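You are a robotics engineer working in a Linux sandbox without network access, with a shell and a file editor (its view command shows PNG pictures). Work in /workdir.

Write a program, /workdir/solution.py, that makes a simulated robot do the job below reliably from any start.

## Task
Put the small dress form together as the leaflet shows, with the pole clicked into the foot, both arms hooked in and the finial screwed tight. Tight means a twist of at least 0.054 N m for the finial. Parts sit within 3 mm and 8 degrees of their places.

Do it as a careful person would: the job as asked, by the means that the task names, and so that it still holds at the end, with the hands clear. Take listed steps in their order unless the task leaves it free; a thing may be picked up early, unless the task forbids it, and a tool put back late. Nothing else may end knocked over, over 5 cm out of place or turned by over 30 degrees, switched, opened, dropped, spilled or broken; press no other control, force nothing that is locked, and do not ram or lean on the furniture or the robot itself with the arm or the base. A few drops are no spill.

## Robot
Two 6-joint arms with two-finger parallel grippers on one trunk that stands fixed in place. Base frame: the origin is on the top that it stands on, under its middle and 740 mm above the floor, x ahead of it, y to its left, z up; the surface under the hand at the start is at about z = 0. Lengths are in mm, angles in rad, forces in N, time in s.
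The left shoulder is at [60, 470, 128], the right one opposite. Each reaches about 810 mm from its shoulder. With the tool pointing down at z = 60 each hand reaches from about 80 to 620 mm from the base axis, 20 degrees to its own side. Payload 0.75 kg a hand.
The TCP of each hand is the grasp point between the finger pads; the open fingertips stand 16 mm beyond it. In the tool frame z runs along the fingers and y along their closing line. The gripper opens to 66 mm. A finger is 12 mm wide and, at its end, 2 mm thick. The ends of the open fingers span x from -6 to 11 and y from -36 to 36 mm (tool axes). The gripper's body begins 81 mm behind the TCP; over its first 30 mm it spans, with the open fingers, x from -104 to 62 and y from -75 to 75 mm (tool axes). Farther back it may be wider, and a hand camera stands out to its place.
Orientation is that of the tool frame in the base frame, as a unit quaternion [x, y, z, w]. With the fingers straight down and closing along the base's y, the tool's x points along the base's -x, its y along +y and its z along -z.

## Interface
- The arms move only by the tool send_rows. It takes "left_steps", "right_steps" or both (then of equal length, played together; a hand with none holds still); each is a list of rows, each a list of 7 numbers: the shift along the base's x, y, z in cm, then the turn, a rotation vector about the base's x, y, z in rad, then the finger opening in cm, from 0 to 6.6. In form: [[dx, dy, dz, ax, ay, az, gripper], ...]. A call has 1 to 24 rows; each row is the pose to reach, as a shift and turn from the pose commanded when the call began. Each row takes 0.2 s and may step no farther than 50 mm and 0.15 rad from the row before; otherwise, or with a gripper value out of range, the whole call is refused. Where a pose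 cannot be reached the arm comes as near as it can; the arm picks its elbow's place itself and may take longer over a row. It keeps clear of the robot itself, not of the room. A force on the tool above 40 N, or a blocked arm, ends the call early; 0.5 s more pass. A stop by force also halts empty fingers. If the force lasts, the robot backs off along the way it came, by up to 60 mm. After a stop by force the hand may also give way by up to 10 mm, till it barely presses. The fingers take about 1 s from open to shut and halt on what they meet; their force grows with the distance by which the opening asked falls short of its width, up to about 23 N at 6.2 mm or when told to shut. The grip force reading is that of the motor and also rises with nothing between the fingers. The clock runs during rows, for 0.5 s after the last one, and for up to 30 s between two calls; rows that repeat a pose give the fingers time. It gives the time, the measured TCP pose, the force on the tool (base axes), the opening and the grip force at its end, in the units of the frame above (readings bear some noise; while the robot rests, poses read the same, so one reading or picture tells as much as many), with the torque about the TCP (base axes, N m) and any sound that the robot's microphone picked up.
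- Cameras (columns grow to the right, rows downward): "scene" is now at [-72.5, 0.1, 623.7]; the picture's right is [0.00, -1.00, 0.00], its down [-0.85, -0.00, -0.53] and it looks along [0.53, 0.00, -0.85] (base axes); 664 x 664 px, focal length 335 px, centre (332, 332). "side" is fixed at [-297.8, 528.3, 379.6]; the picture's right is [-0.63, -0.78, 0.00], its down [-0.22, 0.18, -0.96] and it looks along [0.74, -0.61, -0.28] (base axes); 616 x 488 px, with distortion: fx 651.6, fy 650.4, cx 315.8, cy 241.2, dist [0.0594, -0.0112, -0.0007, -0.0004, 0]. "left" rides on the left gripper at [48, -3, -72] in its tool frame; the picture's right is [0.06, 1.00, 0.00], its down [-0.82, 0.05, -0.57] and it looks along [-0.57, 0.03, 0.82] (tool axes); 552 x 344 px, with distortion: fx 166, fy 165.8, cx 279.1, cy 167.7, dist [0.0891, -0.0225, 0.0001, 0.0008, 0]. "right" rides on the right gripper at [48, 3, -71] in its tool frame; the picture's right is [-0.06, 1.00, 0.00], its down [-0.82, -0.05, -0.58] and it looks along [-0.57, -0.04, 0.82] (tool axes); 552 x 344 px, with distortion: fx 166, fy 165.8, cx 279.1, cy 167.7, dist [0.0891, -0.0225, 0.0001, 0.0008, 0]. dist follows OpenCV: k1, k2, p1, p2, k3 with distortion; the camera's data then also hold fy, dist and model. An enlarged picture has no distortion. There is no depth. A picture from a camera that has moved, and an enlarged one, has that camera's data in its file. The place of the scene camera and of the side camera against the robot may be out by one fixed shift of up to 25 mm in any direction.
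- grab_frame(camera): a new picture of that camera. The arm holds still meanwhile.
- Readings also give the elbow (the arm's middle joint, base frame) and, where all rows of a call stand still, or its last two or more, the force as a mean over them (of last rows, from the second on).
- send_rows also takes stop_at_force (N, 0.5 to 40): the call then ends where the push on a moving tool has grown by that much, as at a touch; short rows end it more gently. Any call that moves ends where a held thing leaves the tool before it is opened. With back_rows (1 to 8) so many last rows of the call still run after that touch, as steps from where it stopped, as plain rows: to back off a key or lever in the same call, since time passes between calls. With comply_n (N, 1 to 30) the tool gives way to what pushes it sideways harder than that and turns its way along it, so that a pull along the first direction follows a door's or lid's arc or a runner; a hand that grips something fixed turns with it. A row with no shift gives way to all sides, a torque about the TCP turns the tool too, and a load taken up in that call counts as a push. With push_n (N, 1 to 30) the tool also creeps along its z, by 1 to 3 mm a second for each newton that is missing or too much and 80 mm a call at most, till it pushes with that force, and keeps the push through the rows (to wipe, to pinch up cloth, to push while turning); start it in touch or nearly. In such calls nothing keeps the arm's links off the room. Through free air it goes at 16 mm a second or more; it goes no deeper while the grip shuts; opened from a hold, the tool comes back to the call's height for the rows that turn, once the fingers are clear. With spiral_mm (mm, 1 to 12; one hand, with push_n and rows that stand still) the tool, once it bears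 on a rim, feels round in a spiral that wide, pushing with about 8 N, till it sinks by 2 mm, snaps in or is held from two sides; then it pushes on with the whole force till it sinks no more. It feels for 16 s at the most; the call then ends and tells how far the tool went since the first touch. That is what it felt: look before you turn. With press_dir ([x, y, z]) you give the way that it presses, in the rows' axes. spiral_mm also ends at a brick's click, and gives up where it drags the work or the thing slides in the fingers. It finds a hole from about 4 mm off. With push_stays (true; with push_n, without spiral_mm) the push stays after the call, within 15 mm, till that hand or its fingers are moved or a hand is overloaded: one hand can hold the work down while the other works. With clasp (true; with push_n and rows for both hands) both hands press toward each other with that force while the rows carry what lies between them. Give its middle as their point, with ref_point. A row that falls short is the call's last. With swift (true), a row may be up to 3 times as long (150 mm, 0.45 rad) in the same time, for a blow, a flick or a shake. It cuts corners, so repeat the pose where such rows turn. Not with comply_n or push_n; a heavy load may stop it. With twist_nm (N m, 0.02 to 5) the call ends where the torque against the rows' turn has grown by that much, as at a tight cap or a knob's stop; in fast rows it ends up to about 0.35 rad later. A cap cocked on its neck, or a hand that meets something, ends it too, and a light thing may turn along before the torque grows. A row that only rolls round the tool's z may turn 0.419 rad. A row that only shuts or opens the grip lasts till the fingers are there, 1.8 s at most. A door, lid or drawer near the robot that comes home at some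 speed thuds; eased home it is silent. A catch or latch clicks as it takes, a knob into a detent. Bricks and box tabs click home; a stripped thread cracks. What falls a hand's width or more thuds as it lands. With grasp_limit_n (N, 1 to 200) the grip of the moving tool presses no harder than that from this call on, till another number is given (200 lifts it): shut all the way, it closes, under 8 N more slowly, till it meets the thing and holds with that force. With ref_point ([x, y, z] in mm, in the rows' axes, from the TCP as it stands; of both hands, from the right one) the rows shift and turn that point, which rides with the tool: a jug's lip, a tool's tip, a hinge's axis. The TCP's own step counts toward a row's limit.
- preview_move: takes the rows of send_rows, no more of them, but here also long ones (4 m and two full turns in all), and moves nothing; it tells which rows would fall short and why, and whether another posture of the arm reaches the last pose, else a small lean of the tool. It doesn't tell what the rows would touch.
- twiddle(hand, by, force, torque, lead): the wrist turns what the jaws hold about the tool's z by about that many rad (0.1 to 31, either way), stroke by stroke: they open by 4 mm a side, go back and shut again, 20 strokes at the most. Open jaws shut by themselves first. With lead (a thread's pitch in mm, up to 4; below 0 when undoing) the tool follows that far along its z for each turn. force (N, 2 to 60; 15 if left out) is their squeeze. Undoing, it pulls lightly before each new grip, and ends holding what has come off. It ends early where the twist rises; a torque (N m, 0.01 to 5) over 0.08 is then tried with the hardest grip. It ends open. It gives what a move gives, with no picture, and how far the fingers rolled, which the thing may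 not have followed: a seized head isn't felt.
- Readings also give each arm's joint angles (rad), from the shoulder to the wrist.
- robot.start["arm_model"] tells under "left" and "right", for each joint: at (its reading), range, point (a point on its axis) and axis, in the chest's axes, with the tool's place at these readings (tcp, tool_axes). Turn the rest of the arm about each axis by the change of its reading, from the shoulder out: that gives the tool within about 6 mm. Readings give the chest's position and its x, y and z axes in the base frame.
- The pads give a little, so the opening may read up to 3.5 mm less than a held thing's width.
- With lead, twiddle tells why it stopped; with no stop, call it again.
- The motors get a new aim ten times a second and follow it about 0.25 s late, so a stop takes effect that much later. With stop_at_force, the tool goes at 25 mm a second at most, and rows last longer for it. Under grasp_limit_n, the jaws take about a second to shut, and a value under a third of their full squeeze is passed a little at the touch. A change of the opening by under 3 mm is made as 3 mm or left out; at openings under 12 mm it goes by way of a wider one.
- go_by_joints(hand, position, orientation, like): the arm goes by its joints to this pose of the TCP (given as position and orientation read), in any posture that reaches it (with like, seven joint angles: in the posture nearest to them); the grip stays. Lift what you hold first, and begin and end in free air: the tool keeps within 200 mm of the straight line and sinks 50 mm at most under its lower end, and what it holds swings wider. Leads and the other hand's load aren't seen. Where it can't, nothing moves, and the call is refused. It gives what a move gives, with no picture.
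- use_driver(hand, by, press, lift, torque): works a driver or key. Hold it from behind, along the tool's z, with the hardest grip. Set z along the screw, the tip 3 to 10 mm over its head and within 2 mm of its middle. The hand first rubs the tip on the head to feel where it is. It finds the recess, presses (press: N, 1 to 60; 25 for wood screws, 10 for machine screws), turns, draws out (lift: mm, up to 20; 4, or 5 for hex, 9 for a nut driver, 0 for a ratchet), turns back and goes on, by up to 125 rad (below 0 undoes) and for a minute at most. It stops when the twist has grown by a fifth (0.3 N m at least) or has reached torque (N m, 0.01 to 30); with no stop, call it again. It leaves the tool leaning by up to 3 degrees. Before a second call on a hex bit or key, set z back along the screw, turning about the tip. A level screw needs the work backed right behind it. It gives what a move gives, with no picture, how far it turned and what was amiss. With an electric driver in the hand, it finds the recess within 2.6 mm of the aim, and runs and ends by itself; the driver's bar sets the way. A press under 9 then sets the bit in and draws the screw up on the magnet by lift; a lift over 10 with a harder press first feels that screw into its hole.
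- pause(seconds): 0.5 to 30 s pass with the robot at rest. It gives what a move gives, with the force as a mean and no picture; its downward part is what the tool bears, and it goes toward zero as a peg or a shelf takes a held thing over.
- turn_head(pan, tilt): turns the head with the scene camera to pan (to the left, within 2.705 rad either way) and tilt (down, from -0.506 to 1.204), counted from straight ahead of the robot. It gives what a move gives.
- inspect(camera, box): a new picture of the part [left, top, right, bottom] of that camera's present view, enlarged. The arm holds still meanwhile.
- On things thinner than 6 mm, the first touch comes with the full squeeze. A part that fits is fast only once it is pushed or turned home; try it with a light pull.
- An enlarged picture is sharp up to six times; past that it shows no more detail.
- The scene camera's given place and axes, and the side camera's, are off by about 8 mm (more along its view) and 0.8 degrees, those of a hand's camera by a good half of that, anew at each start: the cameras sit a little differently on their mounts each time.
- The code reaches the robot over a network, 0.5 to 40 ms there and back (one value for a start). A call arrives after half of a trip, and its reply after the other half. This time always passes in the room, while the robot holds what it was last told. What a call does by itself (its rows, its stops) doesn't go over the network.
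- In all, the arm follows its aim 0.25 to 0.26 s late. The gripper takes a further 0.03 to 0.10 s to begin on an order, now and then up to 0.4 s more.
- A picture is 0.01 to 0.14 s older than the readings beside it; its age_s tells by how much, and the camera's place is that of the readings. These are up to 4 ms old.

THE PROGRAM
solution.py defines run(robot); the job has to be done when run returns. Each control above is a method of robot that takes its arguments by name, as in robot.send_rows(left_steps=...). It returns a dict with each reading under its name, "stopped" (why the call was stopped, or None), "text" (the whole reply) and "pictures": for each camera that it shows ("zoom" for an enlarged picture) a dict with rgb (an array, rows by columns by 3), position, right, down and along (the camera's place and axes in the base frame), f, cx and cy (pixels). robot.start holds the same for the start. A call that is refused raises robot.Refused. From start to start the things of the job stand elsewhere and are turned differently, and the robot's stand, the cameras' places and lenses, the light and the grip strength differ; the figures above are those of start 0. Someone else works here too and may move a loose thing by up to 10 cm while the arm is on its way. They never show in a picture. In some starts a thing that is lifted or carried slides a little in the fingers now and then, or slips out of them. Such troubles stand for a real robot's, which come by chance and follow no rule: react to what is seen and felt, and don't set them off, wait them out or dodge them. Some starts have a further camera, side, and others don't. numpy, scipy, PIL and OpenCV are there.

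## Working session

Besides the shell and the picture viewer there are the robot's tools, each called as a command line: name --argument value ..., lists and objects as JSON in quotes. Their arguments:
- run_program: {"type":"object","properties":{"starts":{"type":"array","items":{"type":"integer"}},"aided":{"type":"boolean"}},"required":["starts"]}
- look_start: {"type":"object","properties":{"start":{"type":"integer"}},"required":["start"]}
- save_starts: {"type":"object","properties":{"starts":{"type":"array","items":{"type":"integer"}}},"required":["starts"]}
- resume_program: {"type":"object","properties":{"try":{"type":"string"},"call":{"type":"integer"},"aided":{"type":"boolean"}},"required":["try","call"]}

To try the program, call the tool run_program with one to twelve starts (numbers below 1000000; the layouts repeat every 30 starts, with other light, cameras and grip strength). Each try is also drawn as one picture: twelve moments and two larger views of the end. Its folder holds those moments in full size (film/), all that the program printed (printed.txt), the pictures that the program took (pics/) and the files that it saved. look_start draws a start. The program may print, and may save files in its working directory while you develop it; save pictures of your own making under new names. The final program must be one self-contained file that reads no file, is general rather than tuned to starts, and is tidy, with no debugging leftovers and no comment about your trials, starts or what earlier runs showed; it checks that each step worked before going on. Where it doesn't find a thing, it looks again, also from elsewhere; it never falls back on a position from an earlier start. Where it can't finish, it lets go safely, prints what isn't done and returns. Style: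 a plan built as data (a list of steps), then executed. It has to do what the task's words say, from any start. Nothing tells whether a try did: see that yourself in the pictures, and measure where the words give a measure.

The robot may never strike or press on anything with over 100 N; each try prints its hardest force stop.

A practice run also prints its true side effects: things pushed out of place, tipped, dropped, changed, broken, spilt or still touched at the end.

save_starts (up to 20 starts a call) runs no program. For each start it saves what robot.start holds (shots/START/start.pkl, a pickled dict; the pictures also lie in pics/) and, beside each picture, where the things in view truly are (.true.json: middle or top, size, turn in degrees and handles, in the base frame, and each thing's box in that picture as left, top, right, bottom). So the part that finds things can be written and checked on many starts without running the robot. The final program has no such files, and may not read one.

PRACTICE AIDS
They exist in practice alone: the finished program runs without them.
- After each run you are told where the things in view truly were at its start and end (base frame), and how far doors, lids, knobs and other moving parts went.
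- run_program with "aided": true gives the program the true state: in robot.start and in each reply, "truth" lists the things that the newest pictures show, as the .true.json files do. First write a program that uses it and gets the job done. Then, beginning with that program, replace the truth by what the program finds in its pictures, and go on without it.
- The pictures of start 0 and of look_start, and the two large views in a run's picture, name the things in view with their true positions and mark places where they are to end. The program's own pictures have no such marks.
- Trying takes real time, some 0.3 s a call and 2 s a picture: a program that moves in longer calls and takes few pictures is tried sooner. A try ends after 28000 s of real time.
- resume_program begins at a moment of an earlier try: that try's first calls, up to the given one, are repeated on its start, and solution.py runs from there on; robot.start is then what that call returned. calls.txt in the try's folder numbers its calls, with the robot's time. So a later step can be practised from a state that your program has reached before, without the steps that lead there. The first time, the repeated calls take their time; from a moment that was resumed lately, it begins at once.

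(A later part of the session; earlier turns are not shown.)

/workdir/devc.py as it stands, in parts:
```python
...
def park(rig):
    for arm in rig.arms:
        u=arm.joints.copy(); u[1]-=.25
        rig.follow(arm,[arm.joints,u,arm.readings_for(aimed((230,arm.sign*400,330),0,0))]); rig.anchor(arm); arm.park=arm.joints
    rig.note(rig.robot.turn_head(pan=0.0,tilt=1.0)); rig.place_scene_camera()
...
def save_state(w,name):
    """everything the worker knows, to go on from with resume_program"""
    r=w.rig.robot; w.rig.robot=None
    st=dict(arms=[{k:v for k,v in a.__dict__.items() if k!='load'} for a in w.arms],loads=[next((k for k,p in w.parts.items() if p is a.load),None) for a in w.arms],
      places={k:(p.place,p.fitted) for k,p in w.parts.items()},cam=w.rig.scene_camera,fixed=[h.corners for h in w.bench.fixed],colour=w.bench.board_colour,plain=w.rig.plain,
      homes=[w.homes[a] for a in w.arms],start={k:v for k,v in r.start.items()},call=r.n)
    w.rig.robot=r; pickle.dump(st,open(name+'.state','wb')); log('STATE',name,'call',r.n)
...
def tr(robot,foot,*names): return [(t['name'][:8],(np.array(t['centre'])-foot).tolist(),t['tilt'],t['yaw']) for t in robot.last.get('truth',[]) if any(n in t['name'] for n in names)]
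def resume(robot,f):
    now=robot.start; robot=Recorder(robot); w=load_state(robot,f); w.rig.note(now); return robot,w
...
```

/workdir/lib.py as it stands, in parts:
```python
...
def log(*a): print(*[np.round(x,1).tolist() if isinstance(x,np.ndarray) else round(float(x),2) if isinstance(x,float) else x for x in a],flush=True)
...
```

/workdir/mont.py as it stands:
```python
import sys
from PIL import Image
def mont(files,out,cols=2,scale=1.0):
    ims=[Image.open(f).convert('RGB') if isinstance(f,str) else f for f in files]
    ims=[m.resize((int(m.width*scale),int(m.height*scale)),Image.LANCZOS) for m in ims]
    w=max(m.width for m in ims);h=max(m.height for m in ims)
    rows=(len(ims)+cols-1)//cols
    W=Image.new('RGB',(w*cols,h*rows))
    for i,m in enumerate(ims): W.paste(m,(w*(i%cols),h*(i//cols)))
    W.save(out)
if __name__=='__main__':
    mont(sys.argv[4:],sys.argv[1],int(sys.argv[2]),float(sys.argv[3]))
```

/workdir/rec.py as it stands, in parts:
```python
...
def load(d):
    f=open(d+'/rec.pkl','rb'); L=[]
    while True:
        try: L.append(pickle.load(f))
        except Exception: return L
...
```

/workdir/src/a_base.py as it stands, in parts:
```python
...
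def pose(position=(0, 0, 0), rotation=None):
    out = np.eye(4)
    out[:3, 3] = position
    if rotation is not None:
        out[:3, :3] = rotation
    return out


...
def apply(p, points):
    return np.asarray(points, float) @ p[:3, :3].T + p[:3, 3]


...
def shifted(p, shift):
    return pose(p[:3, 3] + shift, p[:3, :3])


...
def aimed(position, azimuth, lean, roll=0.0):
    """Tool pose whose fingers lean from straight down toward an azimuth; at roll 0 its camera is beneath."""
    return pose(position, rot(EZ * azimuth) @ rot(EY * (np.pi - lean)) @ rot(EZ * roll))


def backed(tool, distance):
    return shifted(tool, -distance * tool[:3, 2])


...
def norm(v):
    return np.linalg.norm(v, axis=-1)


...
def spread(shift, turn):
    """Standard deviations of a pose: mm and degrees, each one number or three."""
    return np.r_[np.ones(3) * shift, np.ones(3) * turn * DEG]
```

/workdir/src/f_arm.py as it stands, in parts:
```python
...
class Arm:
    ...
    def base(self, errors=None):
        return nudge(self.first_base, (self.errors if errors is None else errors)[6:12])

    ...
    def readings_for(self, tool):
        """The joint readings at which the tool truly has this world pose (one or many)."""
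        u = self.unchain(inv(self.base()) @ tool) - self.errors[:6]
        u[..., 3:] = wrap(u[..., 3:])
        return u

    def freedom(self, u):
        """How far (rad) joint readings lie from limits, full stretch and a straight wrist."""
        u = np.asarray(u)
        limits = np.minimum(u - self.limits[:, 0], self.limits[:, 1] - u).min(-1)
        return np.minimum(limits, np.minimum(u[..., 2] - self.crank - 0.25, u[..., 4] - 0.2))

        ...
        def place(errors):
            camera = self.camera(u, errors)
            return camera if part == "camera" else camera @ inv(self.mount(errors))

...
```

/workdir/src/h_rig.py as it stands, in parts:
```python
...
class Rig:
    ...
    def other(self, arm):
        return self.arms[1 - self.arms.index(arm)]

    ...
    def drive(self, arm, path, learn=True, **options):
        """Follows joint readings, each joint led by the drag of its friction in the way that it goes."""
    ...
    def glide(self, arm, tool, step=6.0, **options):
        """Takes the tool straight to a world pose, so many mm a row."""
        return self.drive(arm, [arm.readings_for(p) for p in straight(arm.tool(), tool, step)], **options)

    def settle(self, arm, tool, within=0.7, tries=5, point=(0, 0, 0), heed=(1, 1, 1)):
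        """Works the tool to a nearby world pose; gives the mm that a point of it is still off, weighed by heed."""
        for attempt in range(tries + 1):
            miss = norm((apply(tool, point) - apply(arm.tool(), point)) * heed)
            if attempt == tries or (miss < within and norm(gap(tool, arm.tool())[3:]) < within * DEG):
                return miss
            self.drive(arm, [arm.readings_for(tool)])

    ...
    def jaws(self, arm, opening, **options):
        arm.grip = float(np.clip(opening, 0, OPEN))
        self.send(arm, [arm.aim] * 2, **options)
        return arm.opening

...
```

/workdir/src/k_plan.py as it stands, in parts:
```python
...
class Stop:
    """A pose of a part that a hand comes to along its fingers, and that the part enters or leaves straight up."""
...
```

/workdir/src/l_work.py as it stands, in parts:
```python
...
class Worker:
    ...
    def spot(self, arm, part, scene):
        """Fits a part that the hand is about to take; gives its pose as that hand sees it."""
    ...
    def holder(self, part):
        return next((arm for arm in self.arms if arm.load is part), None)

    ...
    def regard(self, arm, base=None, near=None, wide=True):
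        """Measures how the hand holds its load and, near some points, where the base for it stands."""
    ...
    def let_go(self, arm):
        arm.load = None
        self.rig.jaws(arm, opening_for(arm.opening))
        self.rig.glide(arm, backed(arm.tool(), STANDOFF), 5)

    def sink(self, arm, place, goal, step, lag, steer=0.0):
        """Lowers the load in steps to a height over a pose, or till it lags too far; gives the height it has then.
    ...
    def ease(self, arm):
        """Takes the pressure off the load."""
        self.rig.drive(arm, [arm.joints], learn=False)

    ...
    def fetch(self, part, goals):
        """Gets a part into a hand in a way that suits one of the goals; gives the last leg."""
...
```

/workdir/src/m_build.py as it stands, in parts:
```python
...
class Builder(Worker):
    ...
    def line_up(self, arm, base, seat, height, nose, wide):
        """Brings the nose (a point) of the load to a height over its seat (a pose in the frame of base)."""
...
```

```bash
cd /workdir && ls runs/024_start0 | head -100; ls runs/024_start0/film; tail -30 runs/024_start0/printed.txt; cat rec.py; cat shots/0/pics/000_scene.true.json | head -c 3500
```

```text
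calls.txt
film
film.png
fir.state
fit001.jpg
fit002.jpg
fit003.jpg
fit004.jpg
fit005.jpg
fit006.jpg
fit007.jpg
fit008.jpg
fit009.jpg
fit010.jpg
fit011.jpg
fit012.jpg
fit013.jpg
fit014.jpg
fit015.jpg
fit016.jpg
fit017.jpg
fit018.jpg
fit019.jpg
fit020.jpg
fit021.jpg
fit022.jpg
fit023.jpg
fit024.jpg
fit025.jpg
fit026.jpg
fit027.jpg
fit028.jpg
fit029.jpg
fit030.jpg
fit031.jpg
fit032.jpg
fit033.jpg
fit034.jpg
fit035.jpg
fit036.jpg
fit037.jpg
fit038.jpg
fit039.jpg
fit040.jpg
fit041.jpg
fit042.jpg
fit043.jpg
fit044.jpg
fit045.jpg
fit046.jpg
fit047.jpg
fit048.jpg
fits.pkl
neck.state
pics
plate.state
printed.txt
rec.pkl
sec.state
shoulder.state
solution.py
00_151s.png
01_178s.png
02_213s.png
03_240s.png
04_284s.png
05_337s.png
06_395s.png
07_469s.png
08_550s.png
09_610s.png
10_716s.png
11_816s.png
sink 27 [0.1, 0.2, 26.7, 0.1, 0.1, 0.0] [14.2, 12.2, 6.7] 
sink 24 [0.2, 0.4, 22.8, 0.0, -0.2, 0.1] [14.4, 12.2, 6.2] 
sink 10 [-0.5, 0.1, 11.7, 0.1, -0.1, 0.1] [6.0, 5.2, 7.4] 
sink -2 [-0.3, 0.2, -0.5, 0.1, 0.0, 0.0] [3.8, 4.1, 8.8] 
confirm neck block 0.89 [-0.4, 0.2, -0.0, -0.1, -0.4, -0.3]
[f42][('neck blo', [0.0, 0.0, 221.0], 0, -90.0), ('neck pla', [-122.0, 312.0, 14.0], 0, -148.0), ('dress fo', [0.0, 0.0, 32.0], 0, -90.0)]
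STATE neck call 569
plan neck plate [('left', 'goal', np.float64(27.0), [-0.0, -0.77, -0.64])]
spot neck plate 0.99 [0.1, 0.4, -0.4, -0.2, 0.3, -0.0] [0.0, 0.1, -0.5]
[f43]spot neck plate 0.98 [0.2, 0.0, -0.0, -0.0, -0.1, -0.1] [0.3, 0.1, -0.1]
[f44]take neck plate left 0.7 opening 25.5 27.0
regard neck plate 0.99 [-0.3, -0.2, 0.2, 0.2, 0.2, -0.2] [-0.1, -0.0, 0.0]
[f45]regard neck plate 0.96 [1.5, 0.0, -1.4, 0.0, 0.1, -0.5] [-1.5, 0.1, 1.4]
regard pole 0.91 [0.0, -0.1, 0.0, -0.0, -0.0, 0.0] [-1.5, 0.1, 1.4]
[f46]line up 0 [-0.1, -0.5, -12.2] 0.59
regard neck plate 0.94 [-1.9, 0.3, 2.3, -0.1, -0.0, -0.2] [0.5, -0.4, -0.8]
regard pole 0.67 [-1.8, 0.1, -0.0, 0.0, -0.0, -0.1] [0.5, -0.4, -0.8]
[f47]sink 23 [0.1, -0.1, 24.0, 0.2, 0.1, -0.1] [13.5, -15.9, 4.0] 
sink 20 [0.0, -0.4, 20.7, -0.1, -0.1, -0.2] [16.5, -18.0, 6.3] 
sink 17 [-0.3, 0.3, 17.7, -0.3, -0.1, 0.0] [17.2, -18.6, 5.6] 
sink 14 [0.5, 0.6, 15.8, -0.2, -0.3, 0.1] [5.2, -3.6, 5.9] 
sink 11 [-0.3, 0.4, 14.7, -0.1, -0.2, 0.0] [5.9, -4.6, 6.1] 
sink 8 [-0.3, 0.6, 12.1, 0.0, -0.1, 0.0] [2.0, -2.1, 4.8] 
sink 5 [0.3, 0.1, 10.5, -0.1, -0.2, 0.2] [4.7, -4.2, 5.2] 
sink 2 [0.2, 0.2, 5.7, 0.1, -0.2, 0.1] [5.6, -4.9, 4.9] 
sink -1 [0.1, 0.1, 3.1, 0.0, -0.2, 0.1] [4.0, -5.3, 5.6] 
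sink -3 [0.4, -0.2, 1.4, -0.8, 0.0, 0.0] [10.3, -10.2, 11.5] 
confirm neck plate 0.93 [1.0, -0.2, 0.5, 0.0, 0.1, 0.4]
[f48][('neck pla', [0.0, 0.0, 237.0], 0, 91.0), ('dress fo', [0.0, 0.0, 32.0], 0, -90.0)]
STATE plate call 610
import pickle,glob,numpy as np,copy,os
from PIL import Image
def strip(r):
    r=dict(r); r['pictures']={k:{a:b for a,b in p.items() if a!='rgb'} for k,p in r.get('pictures',{}).items()}; return r
class Recorder:
    def __init__(s,robot):
        s._r=robot; s.start=robot.start; s.Refused=robot.Refused; s.n=0; s.f=open('rec.pkl','wb'); s.last=robot.start
        pickle.dump(('start',{},strip(robot.start)),s.f)
    def __getattr__(s,name):
        def call(**k):
            s.n+=1
            try: r=getattr(s._r,name)(**k)
            except s.Refused as e: pickle.dump((name,k,{'refused':str(e)}),s.f); s.f.flush(); raise
            pickle.dump((name,k,strip(r)),s.f); s.f.flush(); s.last=r; return r
        return call
def load(d):
    f=open(d+'/rec.pkl','rb'); L=[]
    while True:
        try: L.append(pickle.load(f))
        except Exception: return L
class End(BaseException): pass
class Replay:
    class Refused(Exception): pass
    def __init__(s,d,stop=10**9):
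        s.d=d; s.L=load(d); s.n=0; s.stop=stop; s.files={}
        for f in sorted(glob.glob(d+'/pics/*.png'),key=lambda f:int(os.path.basename(f).split('_')[0])): s.files.setdefault(os.path.basename(f).split('_')[1][:-4],[]).append(f)
        s.start=s.fill(s.L[0][2]); s.last=s.start
    def fill(s,r):
        r=copy.deepcopy(r)
        for k,p in r['pictures'].items(): s.file=s.files[k].pop(0); p['rgb']=np.array(Image.open(s.file).convert('RGB'))
        return r
    def __getattr__(s,name):
        def call(**k):
            s.n+=1
            if s.n>=min(len(s.L),s.stop): raise End()
            n,kk,r=s.L[s.n]
            if n!=name: print('replay diverged at',s.n,n,name); raise End()
            if 'refused' in r: raise s.Refused(r['refused'])
            s.last=s.fill(r); return s.last
        return call
{"time_s": 0.0, "things": [{"name": "wooden stem", "centre": [264.0, -187.0, 24.0], "size": [32.0, 32.0, 30.0], "yaw": -42.0, "tilt": 0, "foot_top_z": [9.0, 39.0], "box": [415, 337, 430, 354]}, {"name": "hip block", "centre": [299.0, 101.0, 28.0], "size": [84.0, 58.0, 38.0], "yaw": -6.0, "tilt": 0, "foot_top_z": [9.0, 47.0], "box": [273, 311, 301, 352]}, {"name": "waist block", "centre": [415.0, -185.0, 23.0], "size": [78.0, 54.0, 27.0], "yaw": -173.0, "tilt": 0, "foot_top_z": [9.0, 36.0], "box": [400, 276, 424, 307]}, {"name": "chest block", "centre": [374.0, -325.0, 26.0], "size": [80.0, 56.0, 34.0], "yaw": -173.0, "tilt": 0, "foot_top_z": [9.0, 43.0], "box": [464, 284, 493, 318]}, {"name": "shoulder block", "centre": [427.0, 264.0, 23.0], "size": [88.0, 56.0, 27.0], "yaw": -36.0, "tilt": 0, "foot_top_z": [9.0, 36.0], "box": [206, 271, 238, 302]}, {"name": "neck block", "centre": [147.0, -103.0, 11.0], "size": [33.0, 31.0, 22.0], "yaw": -35.0, "tilt": 0, "foot_top_z":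 [0.0, 22.0], "box": [378, 393, 394, 411]}, {"name": "neck plate", "centre": [258.0, 272.0, 14.0], "size": [27.0, 27.0, 9.0], "yaw": -148.0, "tilt": 0, "foot_top_z": [9.0, 18.0], "box": [199, 345, 213, 358]}, {"name": "padded arm", "centre": [280.0, -42.0, 17.0], "size": [43.0, 19.0, 111.0], "yaw": 0.0, "tilt": 88, "foot_top_z": [6.0, 29.0], "box": [328, 331, 380, 351]}, {"name": "padded arm", "centre": [466.0, -38.0, 17.0], "size": [43.0, 19.0, 111.0], "yaw": -180.0, "tilt": 88, "foot_top_z": [6.0, 29.0], "box": [326, 266, 372, 283]}, {"name": "square pole", "centre": [485.0, 95.0, 123.0], "size": [9.0, 9.0, 228.0], "yaw": -90.0, "tilt": 0, "foot_top_z": [9.0, 237.0], "box": [282, 190, 296, 266]}, {"name": "finial", "centre": [418.0, 115.0, 22.0], "size": [27.0, 27.0, 25.0], "yaw": -101.0, "tilt": 0, "foot_top_z": [9.0, 34.0], "box": [279, 284, 291, 297]}, {"name": "dress form foot", "centre": [380.0, -40.0, 32.0], "size": [132.0, 132.0, 45.0], "yaw": -90.0, "tilt": 0, "foot_top_z": [9.0, 54.0], "box": [322, 281, 380, 329]}, {"name": "brown project board", "centre": [470.0, -40.0, 19.0], "size": [700.0, 520.0, 37.0], "yaw": -90.0, "tilt": 0, "foot_top_z": [0.0, 37.0], "box": [184, 207, 523, 375]}, {"name": "leaflet", "centre": [634.0, -40.0, 142.0], "size": [420.0, 193.0, 265.0], "yaw": -90.0, "tilt": 0, "foot_top_z": [9.0, 274.0], "box": [254, 115, 442, 256]}]}
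```

View /workdir/start0/pics/000_scene.png

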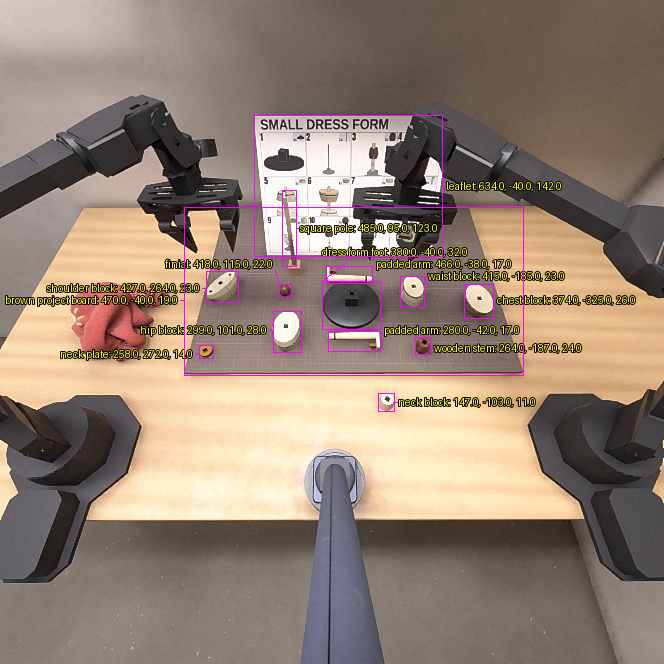

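```bash
cd /workdir && cat > t_orbit.py <<'EOF'
exec(open('/workdir/lib.py').read()); exec(open('/workdir/devc.py').read())
st=pickle.load(open('shots/0/start.pkl','rb'))
for foot in ((380,-40),(230,10),(330,10),(380,60),(280,10),(330,-40)):
    side='right' if foot[1]<0 else 'left'; a=Arm(side,st)
    d=np.array(foot)-a.shoulder[:2]; az0=np.arctan2(d[1],d[0]); print(foot,side,'dist',norm(d).round())
    for lean in (0,10,15,20,25,30,40,50):
        out=[]
        azs=np.arange(-90,91,15)
        T=np.array([aimed((*foot,253),az0+x*DEG,lean*DEG)@pose((-3.5,0,-9)) for x in azs])
        u=a.readings_for(T); print('  lean',lean,a.freedom(u).round(2), 'range45',np.ptp(u[3:10],axis=0).round(2))
EOF
python t_orbit.py
```

```text
(380, -40) right dist 536.0
  lean 0 [-0.25 -0.25 -0.25 -0.25 -0.25 -0.25 -0.25 -0.25 -0.25 -0.25 -0.25 -0.25 -0.25] range45 [0.01 0.   0.   0.   0.   1.56]
  lean 10 [-0.25 -0.25 -0.25 -0.25 -0.25 -0.07 -0.04 -0.07 -0.25 -0.25 -0.25 -0.25 -0.25] range45 [0.09 0.12 0.21 0.29 0.15 1.52]
  lean 15 [-0.25 -0.25 -0.25  0.05  0.18  0.25  0.27  0.25  0.18  0.05 -0.25 -0.25 -0.25] range45 [0.14 0.12 0.22 0.41 0.18 1.58]
  lean 20 [-0.25 -0.25  0.04  0.25  0.37  0.44  0.46  0.44  0.37  0.25  0.04 -0.25 -0.25] range45 [0.2  0.12 0.2  0.54 0.2  1.65]
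  lean 25 [-0.25 -0.25  0.2   0.4   0.52  0.59  0.61  0.59  0.52  0.4   0.2  -0.25 -0.25] range45 [0.25 0.13 0.21 0.68 0.24 1.74]
  lean 30 [-0.25 -0.07  0.32  0.52  0.65  0.72  0.75  0.72  0.65  0.52  0.32 -0.07 -0.25] range45 [0.31 0.15 0.22 0.84 0.28 1.85]
  lean 40 [-0.25  0.18  0.51  0.72  0.86  0.73  0.67  0.73  0.86  0.72  0.51  0.18 -0.25] range45 [0.41 0.18 0.25 1.2  0.4  2.12]
  lean 50 [-0.25  0.33  0.66  0.88  0.69  0.48  0.39  0.48  0.69  0.88  0.66  0.33 -0.25] range45 [0.51 0.21 0.28 1.62 0.56 2.48]
(230, 10) left dist 490.0
  lean 0 [0.16 0.15 0.14 0.13 0.12 0.11 0.11 0.11 0.12 0.13 0.14 0.15 0.16] range45 [0.01 0.01 0.02 0.   0.01 1.56]
  lean 10 [0.17 0.27 0.35 0.41 0.46 0.48 0.49 0.48 0.46 0.41 0.35 0.27 0.17] range45 [0.1  0.05 0.08 0.26 0.09 1.61]
  lean 15 [0.18 0.33 0.44 0.52 0.58 0.62 0.63 0.62 0.58 0.52 0.44 0.33 0.18] range45 [0.16 0.07 0.11 0.4  0.13 1.67]
  lean 20 [0.2  0.38 0.52 0.62 0.69 0.74 0.75 0.74 0.69 0.62 0.52 0.38 0.2 ] range45 [0.22 0.09 0.13 0.54 0.17 1.75]
  lean 25 [0.22 0.44 0.59 0.71 0.8  0.85 0.87 0.85 0.8  0.71 0.59 0.44 0.22] range45 [0.28 0.11 0.15 0.69 0.22 1.84]
  lean 30 [0.24 0.48 0.66 0.8  0.9  0.93 0.9  0.93 0.9  0.8  0.66 0.48 0.24] range45 [0.34 0.13 0.18 0.86 0.27 1.96]
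  lean 40 [0.28 0.53 0.76 0.96 0.83 0.69 0.63 0.69 0.83 0.96 0.76 0.53 0.28] range45 [0.46 0.17 0.21 1.24 0.4  2.25]
  lean 50 [0.29 0.56 0.81 0.93 0.68 0.46 0.36 0.46 0.68 0.93 0.81 0.56 0.29] range45 [0.57 0.2  0.25 1.68 0.57 2.62]
(330, 10) left dist 533.0
  lean 0 [-0.25 -0.25 -0.25 -0.25 -0.25 -0.25 -0.25 -0.25 -0.25 -0.25 -0.25 -0.25 -0.25] range45 [0.01 0.   0.   0.   0.   1.56]
  lean 10 [-0.25 -0.25 -0.25 -0.25 -0.09  0.    0.03  0.   -0.09 -0.25 -0.25 -0.25 -0.25] range45 [0.09 0.15 0.28 0.29 0.18 1.52]
  lean 15 [-0.25 -0.25 -0.25  0.1   0.22  0.28  0.3   0.28  0.22  0.1  -0.25 -0.25 -0.25] range45 [0.14 0.11 0.2  0.4  0.17 1.59]
  lean 20 [-0.25 -0.25  0.09  0.28  0.4   0.46  0.48  0.46  0.4   0.28  0.09 -0.25 -0.25] range45 [0.2  0.12 0.2  0.54 0.2  1.66]
  lean 25 [-0.25 -0.25  0.24  0.42  0.54  0.61  0.63  0.61  0.54  0.42  0.24 -0.25 -0.25] range45 [0.25 0.13 0.21 0.68 0.24 1.75]
  lean 30 [-0.25  0.    0.35  0.54  0.66  0.74  0.76  0.74  0.66  0.54  0.35  0.   -0.25] range45 [0.31 0.15 0.22 0.84 0.28 1.86]
  lean 40 [-0.25  0.21  0.53  0.74  0.87  0.72  0.67  0.72  0.87  0.74  0.53  0.21 -0.25] range45 [0.42 0.18 0.25 1.2  0.4  2.13]
  lean 50 [-0.25  0.36  0.68  0.9   0.69  0.48  0.38  0.48  0.69  0.9   0.68  0.36 -0.25] range45 [0.52 0.21 0.28 1.63 0.56 2.49]
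(380, 60) left dist 520.0
  lean 0 [-0.25 -0.25 -0.25 -0.25 -0.25 -0.25 -0.25 -0.25 -0.25 -0.25 -0.25 -0.25 -0.25] range45 [0.01 0.   0.   0.   0.   1.56]
  lean 10 [-0.25 -0.25 -0.07  0.08  0.16  0.21  0.22  0.21  0.16  0.08 -0.07 -0.25 -0.25] range45 [0.09 0.08 0.14 0.27 0.11 1.57]
  lean 15 [-0.25 -0.17  0.13  0.27  0.35  0.4   0.42  0.4   0.35  0.27  0.13 -0.17 -0.25] range45 [0.15 0.09 0.15 0.4  0.15 1.62]
  lean 20 [-0.25  0.02  0.26  0.41  0.5   0.56  0.58  0.56  0.5   0.41  0.26  0.02 -0.25] range45 [0.2  0.11 0.17 0.54 0.18 1.69]
  lean 25 [-0.25  0.13  0.37  0.53  0.63  0.69  0.71  0.69  0.63  0.53  0.37  0.13 -0.25] range45 [0.26 0.12 0.19 0.68 0.23 1.78]
  lean 30 [-0.25  0.21  0.46  0.63  0.74  0.81  0.83  0.81  0.74  0.63  0.46  0.21 -0.25] range45 [0.32 0.14 0.2  0.85 0.28 1.89]
  lean 40 [-0.25  0.35  0.62  0.81  0.86  0.71  0.65  0.71  0.86  0.81  0.62  0.35 -0.25] range45 [0.43 0.17 0.24 1.21 0.4  2.17]
  lean 50 [-0.06  0.47  0.76  0.94  0.69  0.47  0.37  0.47  0.69  0.94  0.76  0.47 -0.06] range45 [0.53 0.2  0.27 1.64 0.57 2.53]
(280, 10) left dist 510.0
  lean 0 [-0.25 -0.25 -0.25 -0.25 -0.25 -0.25 -0.25 -0.25 -0.25 -0.25 -0.25 -0.25 -0.25] range45 [0.01 0.   0.   0.   0.   1.56]
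  lean 10 [-0.25 -0.01  0.13  0.22  0.28  0.32  0.33  0.32  0.28  0.22  0.13 -0.01 -0.25] range45 [0.1  0.06 0.11 0.27 0.1  1.59]
  lean 15 [-0.25  0.09  0.26  0.37  0.44  0.48  0.5   0.48  0.44  0.37  0.26  0.09 -0.25] range45 [0.15 0.08 0.13 0.4  0.14 1.64]
  lean 20 [-0.25  0.18  0.36  0.49  0.57  0.62  0.64  0.62  0.57  0.49  0.36  0.18 -0.25] range45 [0.21 0.1  0.15 0.54 0.18 1.71]
  lean 25 [-0.19  0.25  0.45  0.59  0.69  0.75  0.77  0.75  0.69  0.59  0.45  0.25 -0.19] range45 [0.27 0.12 0.17 0.69 0.22 1.8 ]
  lean 30 [-0.09  0.32  0.54  0.69  0.8   0.86  0.88  0.86  0.8   0.69  0.54  0.32 -0.09] range45 [0.32 0.13 0.19 0.85 0.27 1.92]
  lean 40 [0.04 0.44 0.68 0.86 0.85 0.7  0.64 0.7  0.85 0.86 0.68 0.44 0.04] range45 [0.44 0.17 0.23 1.22 0.4  2.2 ]
  lean 50 [0.14 0.53 0.8  0.94 0.68 0.46 0.37 0.46 0.68 0.94 0.8  0.53 0.14] range45 [0.55 0.2  0.26 1.65 0.57 2.56]
(330, -40) right dist 508.0
  lean 0 [-0.25 -0.25 -0.25 -0.25 -0.25 -0.25 -0.25 -0.25 -0.25 -0.25 -0.25 -0.25 -0.25] range45 [0.01 0.   0.   0.   0.   1.56]
  lean 10 [-0.25  0.03  0.16  0.25  0.3   0.34  0.35  0.34  0.3   0.25  0.16  0.03 -0.25] range45 [0.1  0.06 0.1  0.26 0.1  1.59]
  lean 15 [-0.25  0.13  0.28  0.39  0.46  0.5   0.51  0.5   0.46  0.39  0.28  0.13 -0.25] range45 [0.15 0.08 0.13 0.4  0.13 1.64]
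  lean 20 [-0.16  0.2   0.38  0.5   0.59  0.64  0.65  0.64  0.59  0.5   0.38  0.2  -0.16] range45 [0.21 0.1  0.15 0.54 0.18 1.72]
  lean 25 [-0.09  0.28  0.47  0.61  0.7   0.76  0.78  0.76  0.7   0.61  0.47  0.28 -0.09] range45 [0.27 0.12 0.17 0.69 0.22 1.81]
  lean 30 [-0.03  0.34  0.55  0.7   0.81  0.87  0.89  0.87  0.81  0.7   0.55  0.34 -0.03] range45 [0.33 0.13 0.19 0.85 0.27 1.92]
  lean 40 [0.07 0.46 0.7  0.87 0.85 0.7  0.64 0.7  0.85 0.87 0.7  0.46 0.07] range45 [0.44 0.17 0.23 1.22 0.4  2.2 ]
  lean 50 [0.17 0.54 0.8  0.93 0.68 0.46 0.37 0.46 0.68 0.93 0.8  0.54 0.17] range45 [0.55 0.2  0.26 1.66 0.57 2.57]
```

```bash
cd /workdir && cat > exp10.py <<'EOF'
exec(open('/workdir/lib.py').read()); exec(open('/workdir/devc.py').read()); DUMP.append(1)
def run(robot):
    robot,w=resume(robot,'024_start0/plate'); foot=np.array((380,-40,0))
    part,pole=w.parts['finial'],w.parts['pole']; rig=w.rig
    seats=w.seats('finial'); log(seats[0][:3,3])
    leg=w.fetch(part,[Stop(s,22,'goal') for s in seats]); arm=leg.arm
    seat=inv(pole.place)@leg.stop.place; mouth=11
    w.go(arm,arm.readings_for(shifted(leg.stop.place,(mouth+16)*EZ)@inv(arm.held)))
    w.line_up(arm,pole,seat,mouth+6,np.zeros(3),True)
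    log(tr(robot,foot,'finial','foot')); save_state(w,'over')
    h=w.sink(arm,pole.place@seat,2,3,11,.3); log('h',h)
    w.regard(arm); log(tr(robot,foot,'finial','foot')); print(robot.last['text'][:600]); save_state(w,'on')
EOF
cp exp10.py solution.py
```

```text
(no output)
```

resume_program --try "024_start0" --call 610 --aided true

```text
start 0: the program ran to its end; ended at 848 s after 37 calls; force stops 0; side effects: form finial is still touched; picture: runs/025_start0/film.png
truly, at the start (base frame, mm): wooden stem middle [264.0, -187.0, 24.0], turned -42.0 degrees; hip block middle [299.0, 101.0, 28.0], turned -6.0 degrees; waist block middle [415.0, -185.0, 23.0], turned -173.0 degrees; chest block middle [374.0, -325.0, 26.0], turned -173.0 degrees; shoulder block middle [427.0, 264.0, 23.0], turned -36.0 degrees; neck block middle [147.0, -103.0, 11.0], turned -35.0 degrees; neck plate middle [258.0, 272.0, 14.0], turned -148.0 degrees; padded arm middle [280.0, -42.0, 17.0], turned 0.0 degrees; padded arm middle [466.0, -38.0, 17.0], turned -180.0 degrees; square pole middle [485.0, 95.0, 123.0], turned -90.0 degrees; finial middle [418.0, 115.0, 22.0], turned -101.0 degrees; dress form foot middle [380.0, -40.0, 32.0], turned -90.0 degrees; brown project board middle [470.0, -40.0, 19.0], turned -90.0 degrees; leaflet middle [634.0, -40.0, 142.0], turned -90.0 degrees
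truly, at the end (base frame, mm): wooden stem middle [380.0, -40.0, 69.0], turned 89.0 degrees; hip block middle [380.0, -40.0, 103.0], turned -90.0 degrees; waist block middle [380.0, -40.0, 136.0], turned -91.0 degrees; chest block middle [380.0, -40.0, 166.0], turned -90.0 degrees; shoulder block middle [380.0, -40.0, 197.0], turned 91.0 degrees; neck block middle [380.0, -40.0, 221.0], turned -90.0 degrees; neck plate middle [380.0, -40.0, 237.0], turned 91.0 degrees; padded arm middle [378.0, 3.0, 162.0], turned 96.0 degrees; padded arm middle [382.0, -81.0, 163.0], turned -89.0 degrees; square pole middle [380.0, -40.0, 138.0], turned 180.0 degrees; finial middle [380.0, -40.0, 261.0], turned -76.0 degrees; dress form foot middle [380.0, -40.0, 32.0], turned -90.0 degrees; brown project board middle [470.0, -40.0, 19.0], turned -90.0 degrees; leaflet middle [634.0, -40.0, 142.0], turned -90.0 degrees
[-0.8, -0.2, 240.5]
plan finial [('left', 'goal', np.float64(27.0), [-0.0, -0.77, -0.64])]
spot finial 0.94 [0.0, 0.2, 0.4, 0.9, -0.8, -0.1] [0.5, 1.1, 0.5]
[f1]spot finial 0.74 [0.3, 0.7, 0.0, -0.7, 0.3, -0.0] [0.5, 1.0, 0.4]
[f2]take finial left 1.0 opening 25.7 27.0
regard finial 0.93 [-1.1, -2.1, 0.2, -1.3, 0.8, -1.5] [0.5, 1.1, -0.1]
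[f3]regard finial 0.87 [1.3, -0.2, -1.9, -0.6, 0.1, -2.0] [-1.2, 0.6, 1.6]
regard pole 0.88 [1.7, -0.0, 0.1, -0.0, 0.0, 0.0] [-1.2, 0.6, 1.6]
[f4]line up 0 [1.1, -1.2, -11.9] 0.45
regard finial 0.89 [-1.3, 0.1, 1.6, 0.4, 0.6, -0.8] [-0.1, 0.8, 0.0]
regard pole 0.65 [-0.9, 0.3, 0.0, -0.0, -0.0, 0.0] [-0.1, 0.8, 0.0]
[f5]line up 1 [0.2, 0.7, -1.4] 0.33
regard finial 0.88 [-0.3, 0.2, 0.6, 0.1, -0.0, -0.3] [0.1, 0.6, -0.6]
regard pole 0.81 [-0.5, 0.0, -0.0, -0.0, -0.0, 0.0] [0.1, 0.6, -0.6]
[f6][('finial', [1.0, 0.0, 268.0], 2, -77.0), ('dress fo', [0.0, 0.0, 32.0], 0, -90.0)]
STATE over call 638
sink 13 [-0.6, -0.2, 10.9, 0.2, -0.1, -0.2] [16.3, -18.8, 6.6] 
sink 10 [-0.8, -0.1, 9.6, 0.1, -0.1, -0.2] [15.0, -18.0, 6.9] 
sink 7 [-0.5, 0.1, 8.4, -0.2, -0.0, -0.0] [15.4, -20.8, 6.6] 
sink 4 [-0.2, -0.4, 8.5, -0.8, -0.1, 0.3] [2.2, -2.5, 6.5] 
sink 1 [-0.3, -0.3, 8.5, -0.8, -0.1, 0.2] [6.3, -6.4, 8.5] 
sink -2 [-0.4, -0.1, 8.5, -0.8, -0.4, -0.1] [11.7, -14.0, 15.6] 
sink -5 [-0.3, 0.1, 8.4, -0.8, -0.3, 0.1] [5.3, -4.4, 10.3] 
h 8.45
regard finial 0.86 [-0.6, -0.1, -0.2, 0.2, 0.8, -0.9] [0.5, 1.0, -0.4]
[f7][('finial', [0.0, 0.0, 261.0], 0, -76.0), ('dress fo', [0.0, 0.0, 32.0], 0, -90.0)]
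6.00 times; it has an f, cx and cy of its own
STATE on call 647
```

```bash
cd /workdir && python mont.py m1.png 1 1 runs/025_start0/fit006.jpg runs/025_start0/fit007.jpg; ls runs/025_start0/pics | tail
```

```text
691_zoom.json
691_zoom.png
693_zoom.json
693_zoom.png
694_zoom.json
694_zoom.png
702_zoom.json
702_zoom.png
703_zoom.json
703_zoom.png
```

View /workdir/m1.png

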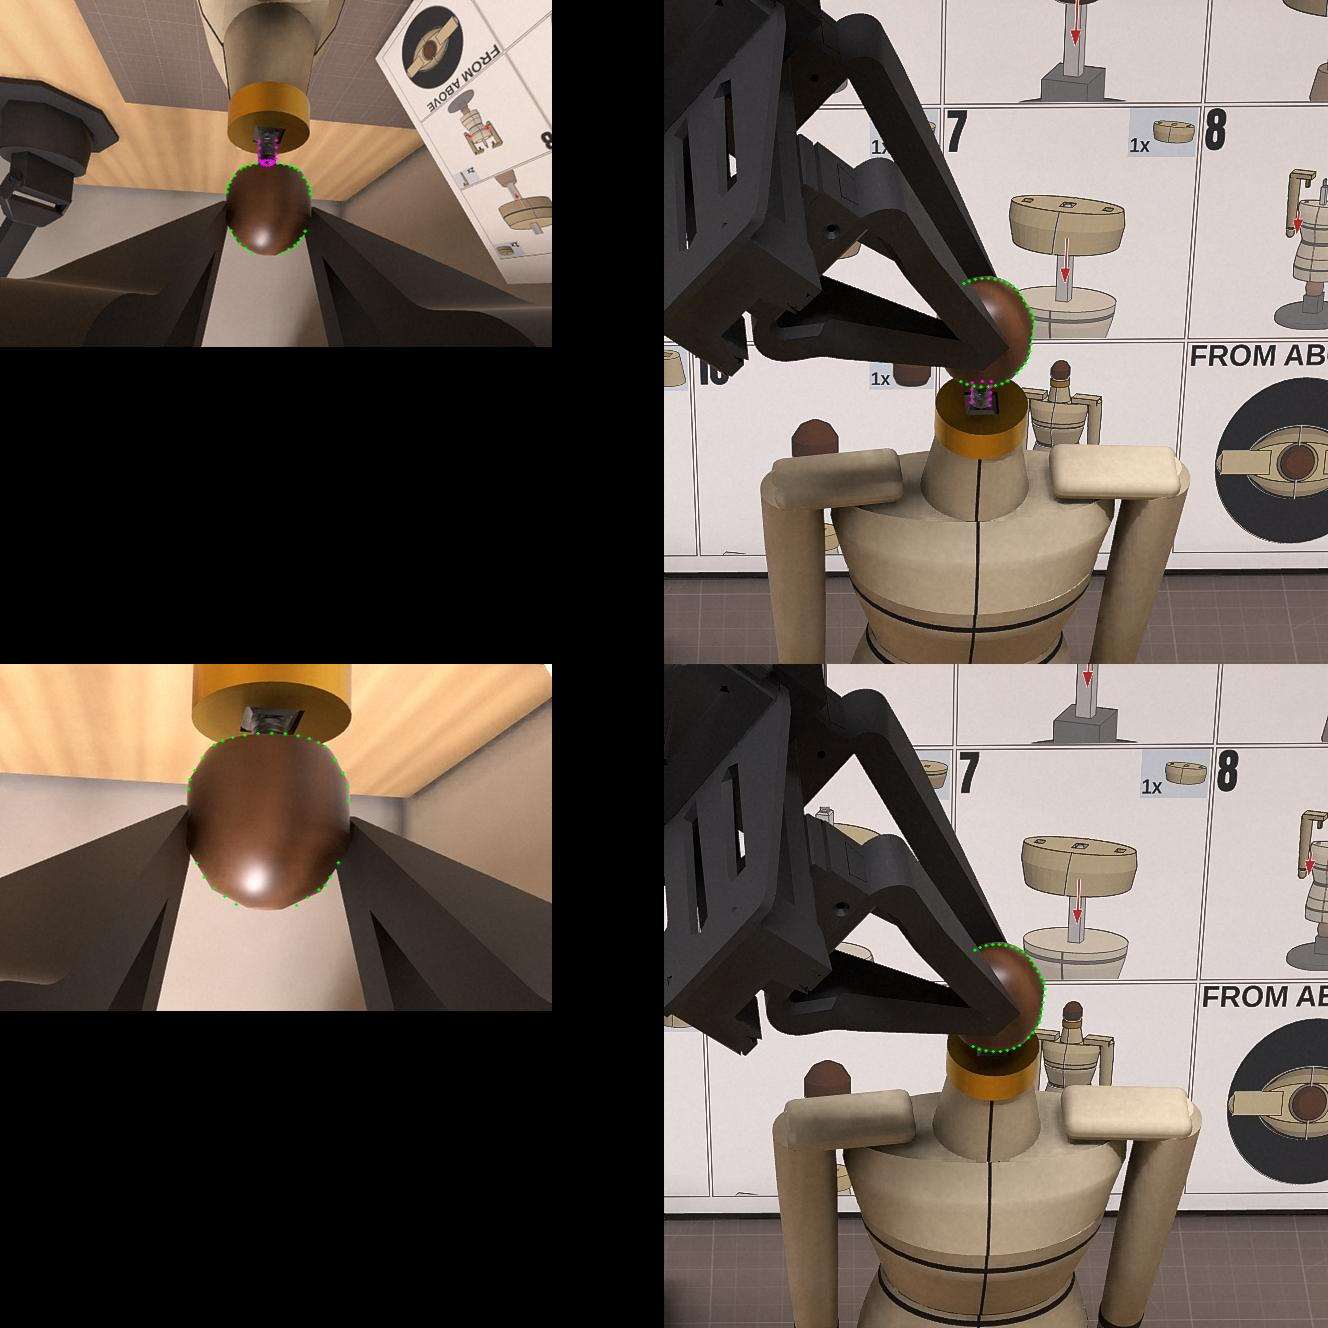

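```bash
cd /workdir && cat > exp11.py <<'EOF'
exec(open('/workdir/lib.py').read()); exec(open('/workdir/devc.py').read()); DUMP.append(1)
def run(robot):
    robot,w=resume(robot,'025_start0/on'); foot=np.array((380,-40,0))
    part,pole=w.parts['finial'],w.parts['pole']; rig=w.rig; arm=w.holder(part)
    w.ease(arm); w.let_go(arm); w.spot(arm,part,True); log(tr(robot,foot,'finial','foot'))
    w.park(arm); arm=rig.other(arm)
    d=part.place[:3,3]-apply(arm.base(),arm.shoulder); az0=np.arctan2(d[1],d[0])
    def tool(az): return aimed(part.place[:3,3]+13*EZ,az0+az*DEG,30*DEG)@pose((-3.5,0,-9))
    arm.grip=39
    w.go(arm,arm.readings_for(backed(tool(45),STANDOFF)))
    w.spot(arm,part,True)
    rig.glide(arm,backed(tool(45),20)); rig.settle(arm,backed(tool(45),20),1.5,3); rig.glide(arm,tool(45),4)
    save_state(w,'grip')
    for n in range(8):
        w.spot(arm,part,True)
        left=rig.settle(arm,tool(45),1,4)
        o=rig.jaws(arm,0,grasp_limit_n=10)
        log('stroke',n,left,o,robot.last['right_finger_force'],tr(robot,foot,'finial','foot'))
        for a in (45,15,-15):
            st=rig.drive(arm,[arm.readings_for(tool(x)) for x in np.arange(a-5,a-31,-5)],learn=False)
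            log('  ',a-30,st,gap(arm.tool(),tool(a-30))/spread(1,1),arm.force,robot.last['right_torque'],rig.heard,tr(robot,foot,'finial','foot'))
        rig.jaws(arm,39)
        rig.drive(arm,[arm.readings_for(tool(x)) for x in np.arange(-40,46,5)])
    print(robot.last['text'])
    save_state(w,'eight')
EOF
cp exp11.py solution.py
```

```text
(no output)
```

resume_program --try "025_start0" --call 647 --aided true

```text
start 0: the program ran to its end; ended at 975 s after 90 calls; force stops 0; side effects: none; picture: runs/026_start0/film.png
truly, at the start (base frame, mm): wooden stem middle [264.0, -187.0, 24.0], turned -42.0 degrees; hip block middle [299.0, 101.0, 28.0], turned -6.0 degrees; waist block middle [415.0, -185.0, 23.0], turned -173.0 degrees; chest block middle [374.0, -325.0, 26.0], turned -173.0 degrees; shoulder block middle [427.0, 264.0, 23.0], turned -36.0 degrees; neck block middle [147.0, -103.0, 11.0], turned -35.0 degrees; neck plate middle [258.0, 272.0, 14.0], turned -148.0 degrees; padded arm middle [280.0, -42.0, 17.0], turned 0.0 degrees; padded arm middle [466.0, -38.0, 17.0], turned -180.0 degrees; square pole middle [485.0, 95.0, 123.0], turned -90.0 degrees; finial middle [418.0, 115.0, 22.0], turned -101.0 degrees; dress form foot middle [380.0, -40.0, 32.0], turned -90.0 degrees; brown project board middle [470.0, -40.0, 19.0], turned -90.0 degrees; leaflet middle [634.0, -40.0, 142.0], turned -90.0 degrees
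truly, at the end (base frame, mm): wooden stem middle [380.0, -39.0, 69.0], turned 89.0 degrees; hip block middle [380.0, -40.0, 103.0], turned -90.0 degrees; waist block middle [380.0, -40.0, 136.0], turned -91.0 degrees; chest block middle [380.0, -40.0, 166.0], turned -90.0 degrees; shoulder block middle [380.0, -39.0, 197.0], turned 91.0 degrees; neck block middle [380.0, -39.0, 221.0], turned -90.0 degrees; neck plate middle [380.0, -40.0, 237.0], turned 91.0 degrees; padded arm middle [379.0, 3.0, 163.0], turned 94.0 degrees; padded arm middle [381.0, -81.0, 163.0], turned -89.0 degrees; square pole middle [380.0, -40.0, 138.0], turned 180.0 degrees; finial middle [380.0, -40.0, 259.0], turned -70.0 degrees; dress form foot middle [380.0, -40.0, 32.0], turned -90.0 degrees; brown project board middle [470.0, -40.0, 19.0], turned -90.0 degrees; leaflet middle [634.0, -40.0, 142.0], turned -90.0 degrees
0.14]  [('finial', [0.0, 0.0, 259.0], 0, 140.0), ('dress fo', [0.0, 0.0, 32.0], 0, -90.0)]
   -45 None [0.6, 0.2, 0.5, 0.0, -0.3, 0.2] [-11.8, -23.5, -13.7] [0.31, -0.05, 0.28]  [('finial', [0.0, 0.0, 259.0], 0, 110.0), ('dress fo', [0.0, 0.0, 32.0], 0, -90.0)]
spot finial 0.93 [0.1, -0.1, -0.3, -0.3, -0.0, 0.8] [0.7, -0.5, 0.1]
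[f9]stroke 6 0.47 26.3 9.1 [('finial', [0.0, 0.0, 259.0], 0, 110.0), ('dress fo', [0.0, 0.0, 32.0], 0, -90.0)]
   15 None [0.5, 1.1, -0.7, -0.0, 0.1, 0.3] [15.0, 16.5, 11.4] [-0.29, 0.35, 0.11]  [('finial', [0.0, 0.0, 259.0], 0, 80.0), ('dress fo', [0.0, 0.0, 32.0], 0, -90.0)]
   -15 None [1.0, 0.6, -0.5, -0.0, -0.1, -0.0] [-10.7, -18.3, -10.7] [0.43, -0.09, 0.16]  [('finial', [0.0, 0.0, 259.0], 0, 50.0), ('dress fo', [0.0, 0.0, 32.0], 0, -90.0)]
   -45 None [1.4, 0.3, -0.4, -0.1, -0.1, 0.0] [-9.7, -23.9, -14.0] [0.4, -0.05, 0.2]  [('finial', [0.0, 0.0, 259.0], 0, 20.0), ('dress fo', [0.0, 0.0, 32.0], 0, -90.0)]
spot finial 0.92 [0.0, -0.0, -0.3, -0.2, -0.0, -0.1] [0.6, -0.2, -0.1]
[f10]stroke 7 0.68 26.3 9.1 [('finial', [0.0, 0.0, 259.0], 0, 20.0), ('dress fo', [0.0, 0.0, 32.0], 0, -90.0)]
   15 None [0.2, 0.8, -0.2, -0.2, 0.3, 0.4] [12.7, 14.7, 12.2] [-0.31, 0.43, 0.06]  [('finial', [0.0, 1.0, 259.0], 0, -10.0), ('dress fo', [0.0, 0.0, 32.0], 0, -90.0)]
   -15 None [-0.1, 0.1, 0.0, -0.1, -0.0, -0.0] [-12.0, -19.7, -6.5] [0.43, -0.06, 0.16]  [('finial', [0.0, 1.0, 259.0], 0, -40.0), ('dress fo', [0.0, 0.0, 32.0], 0, -90.0)]
   -45 None [0.3, 0.6, -0.1, -0.2, 0.1, -0.1] [-12.2, -23.9, -8.6] [0.39, -0.01, 0.23]  [('finial', [0.0, 1.0, 259.0], 0, -70.0), ('dress fo', [0.0, 0.0, 32.0], 0, -90.0)]
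clock: 974.9
left_position: [226.0, 403.3, 331.0]
left_orientation: [-0.004, 1.0, -0.001, 0.004]
left_contact_force: [-0.4, 0.0, -0.5]
left_torque: [0.02, 0.01, -0.01]
left_gripper_width: 37.7
left_finger_force: 0.1
left_joint angles: [0.382, -0.529, 0.0, 1.71, -0.002, 1.953, 0.389]
left_elbow: [-33.0, 507.0, 417.0]
right_position: [383.8, -44.1, 259.4]
right_orientation: [0.741, -0.636, -0.16, -0.142]
right_contact_force: [-19.9, -18.0, -13.4]
right_torque: [0.15, -0.29, -0.18]
right_gripper_width: 39.3
right_finger_force: 0.0
right_joint angles: [0.798, 0.466, 0.0, 0.862, 0.335, 1.538, -0.89]
right_elbow: [191.1, -335.0, 369.1]
right joints allow a turn about the tool's z of: [3.84, -2.094]
chest position: [0.1, -0.1, 128.0]
chest axes: [[1.0, 0.0, 0.0], [0.0, 1.0, 0.0], [0.0, 0.0, 1.0]]
head pan, tilt: [-0.002, 0.998]
STATE eight call 737
```

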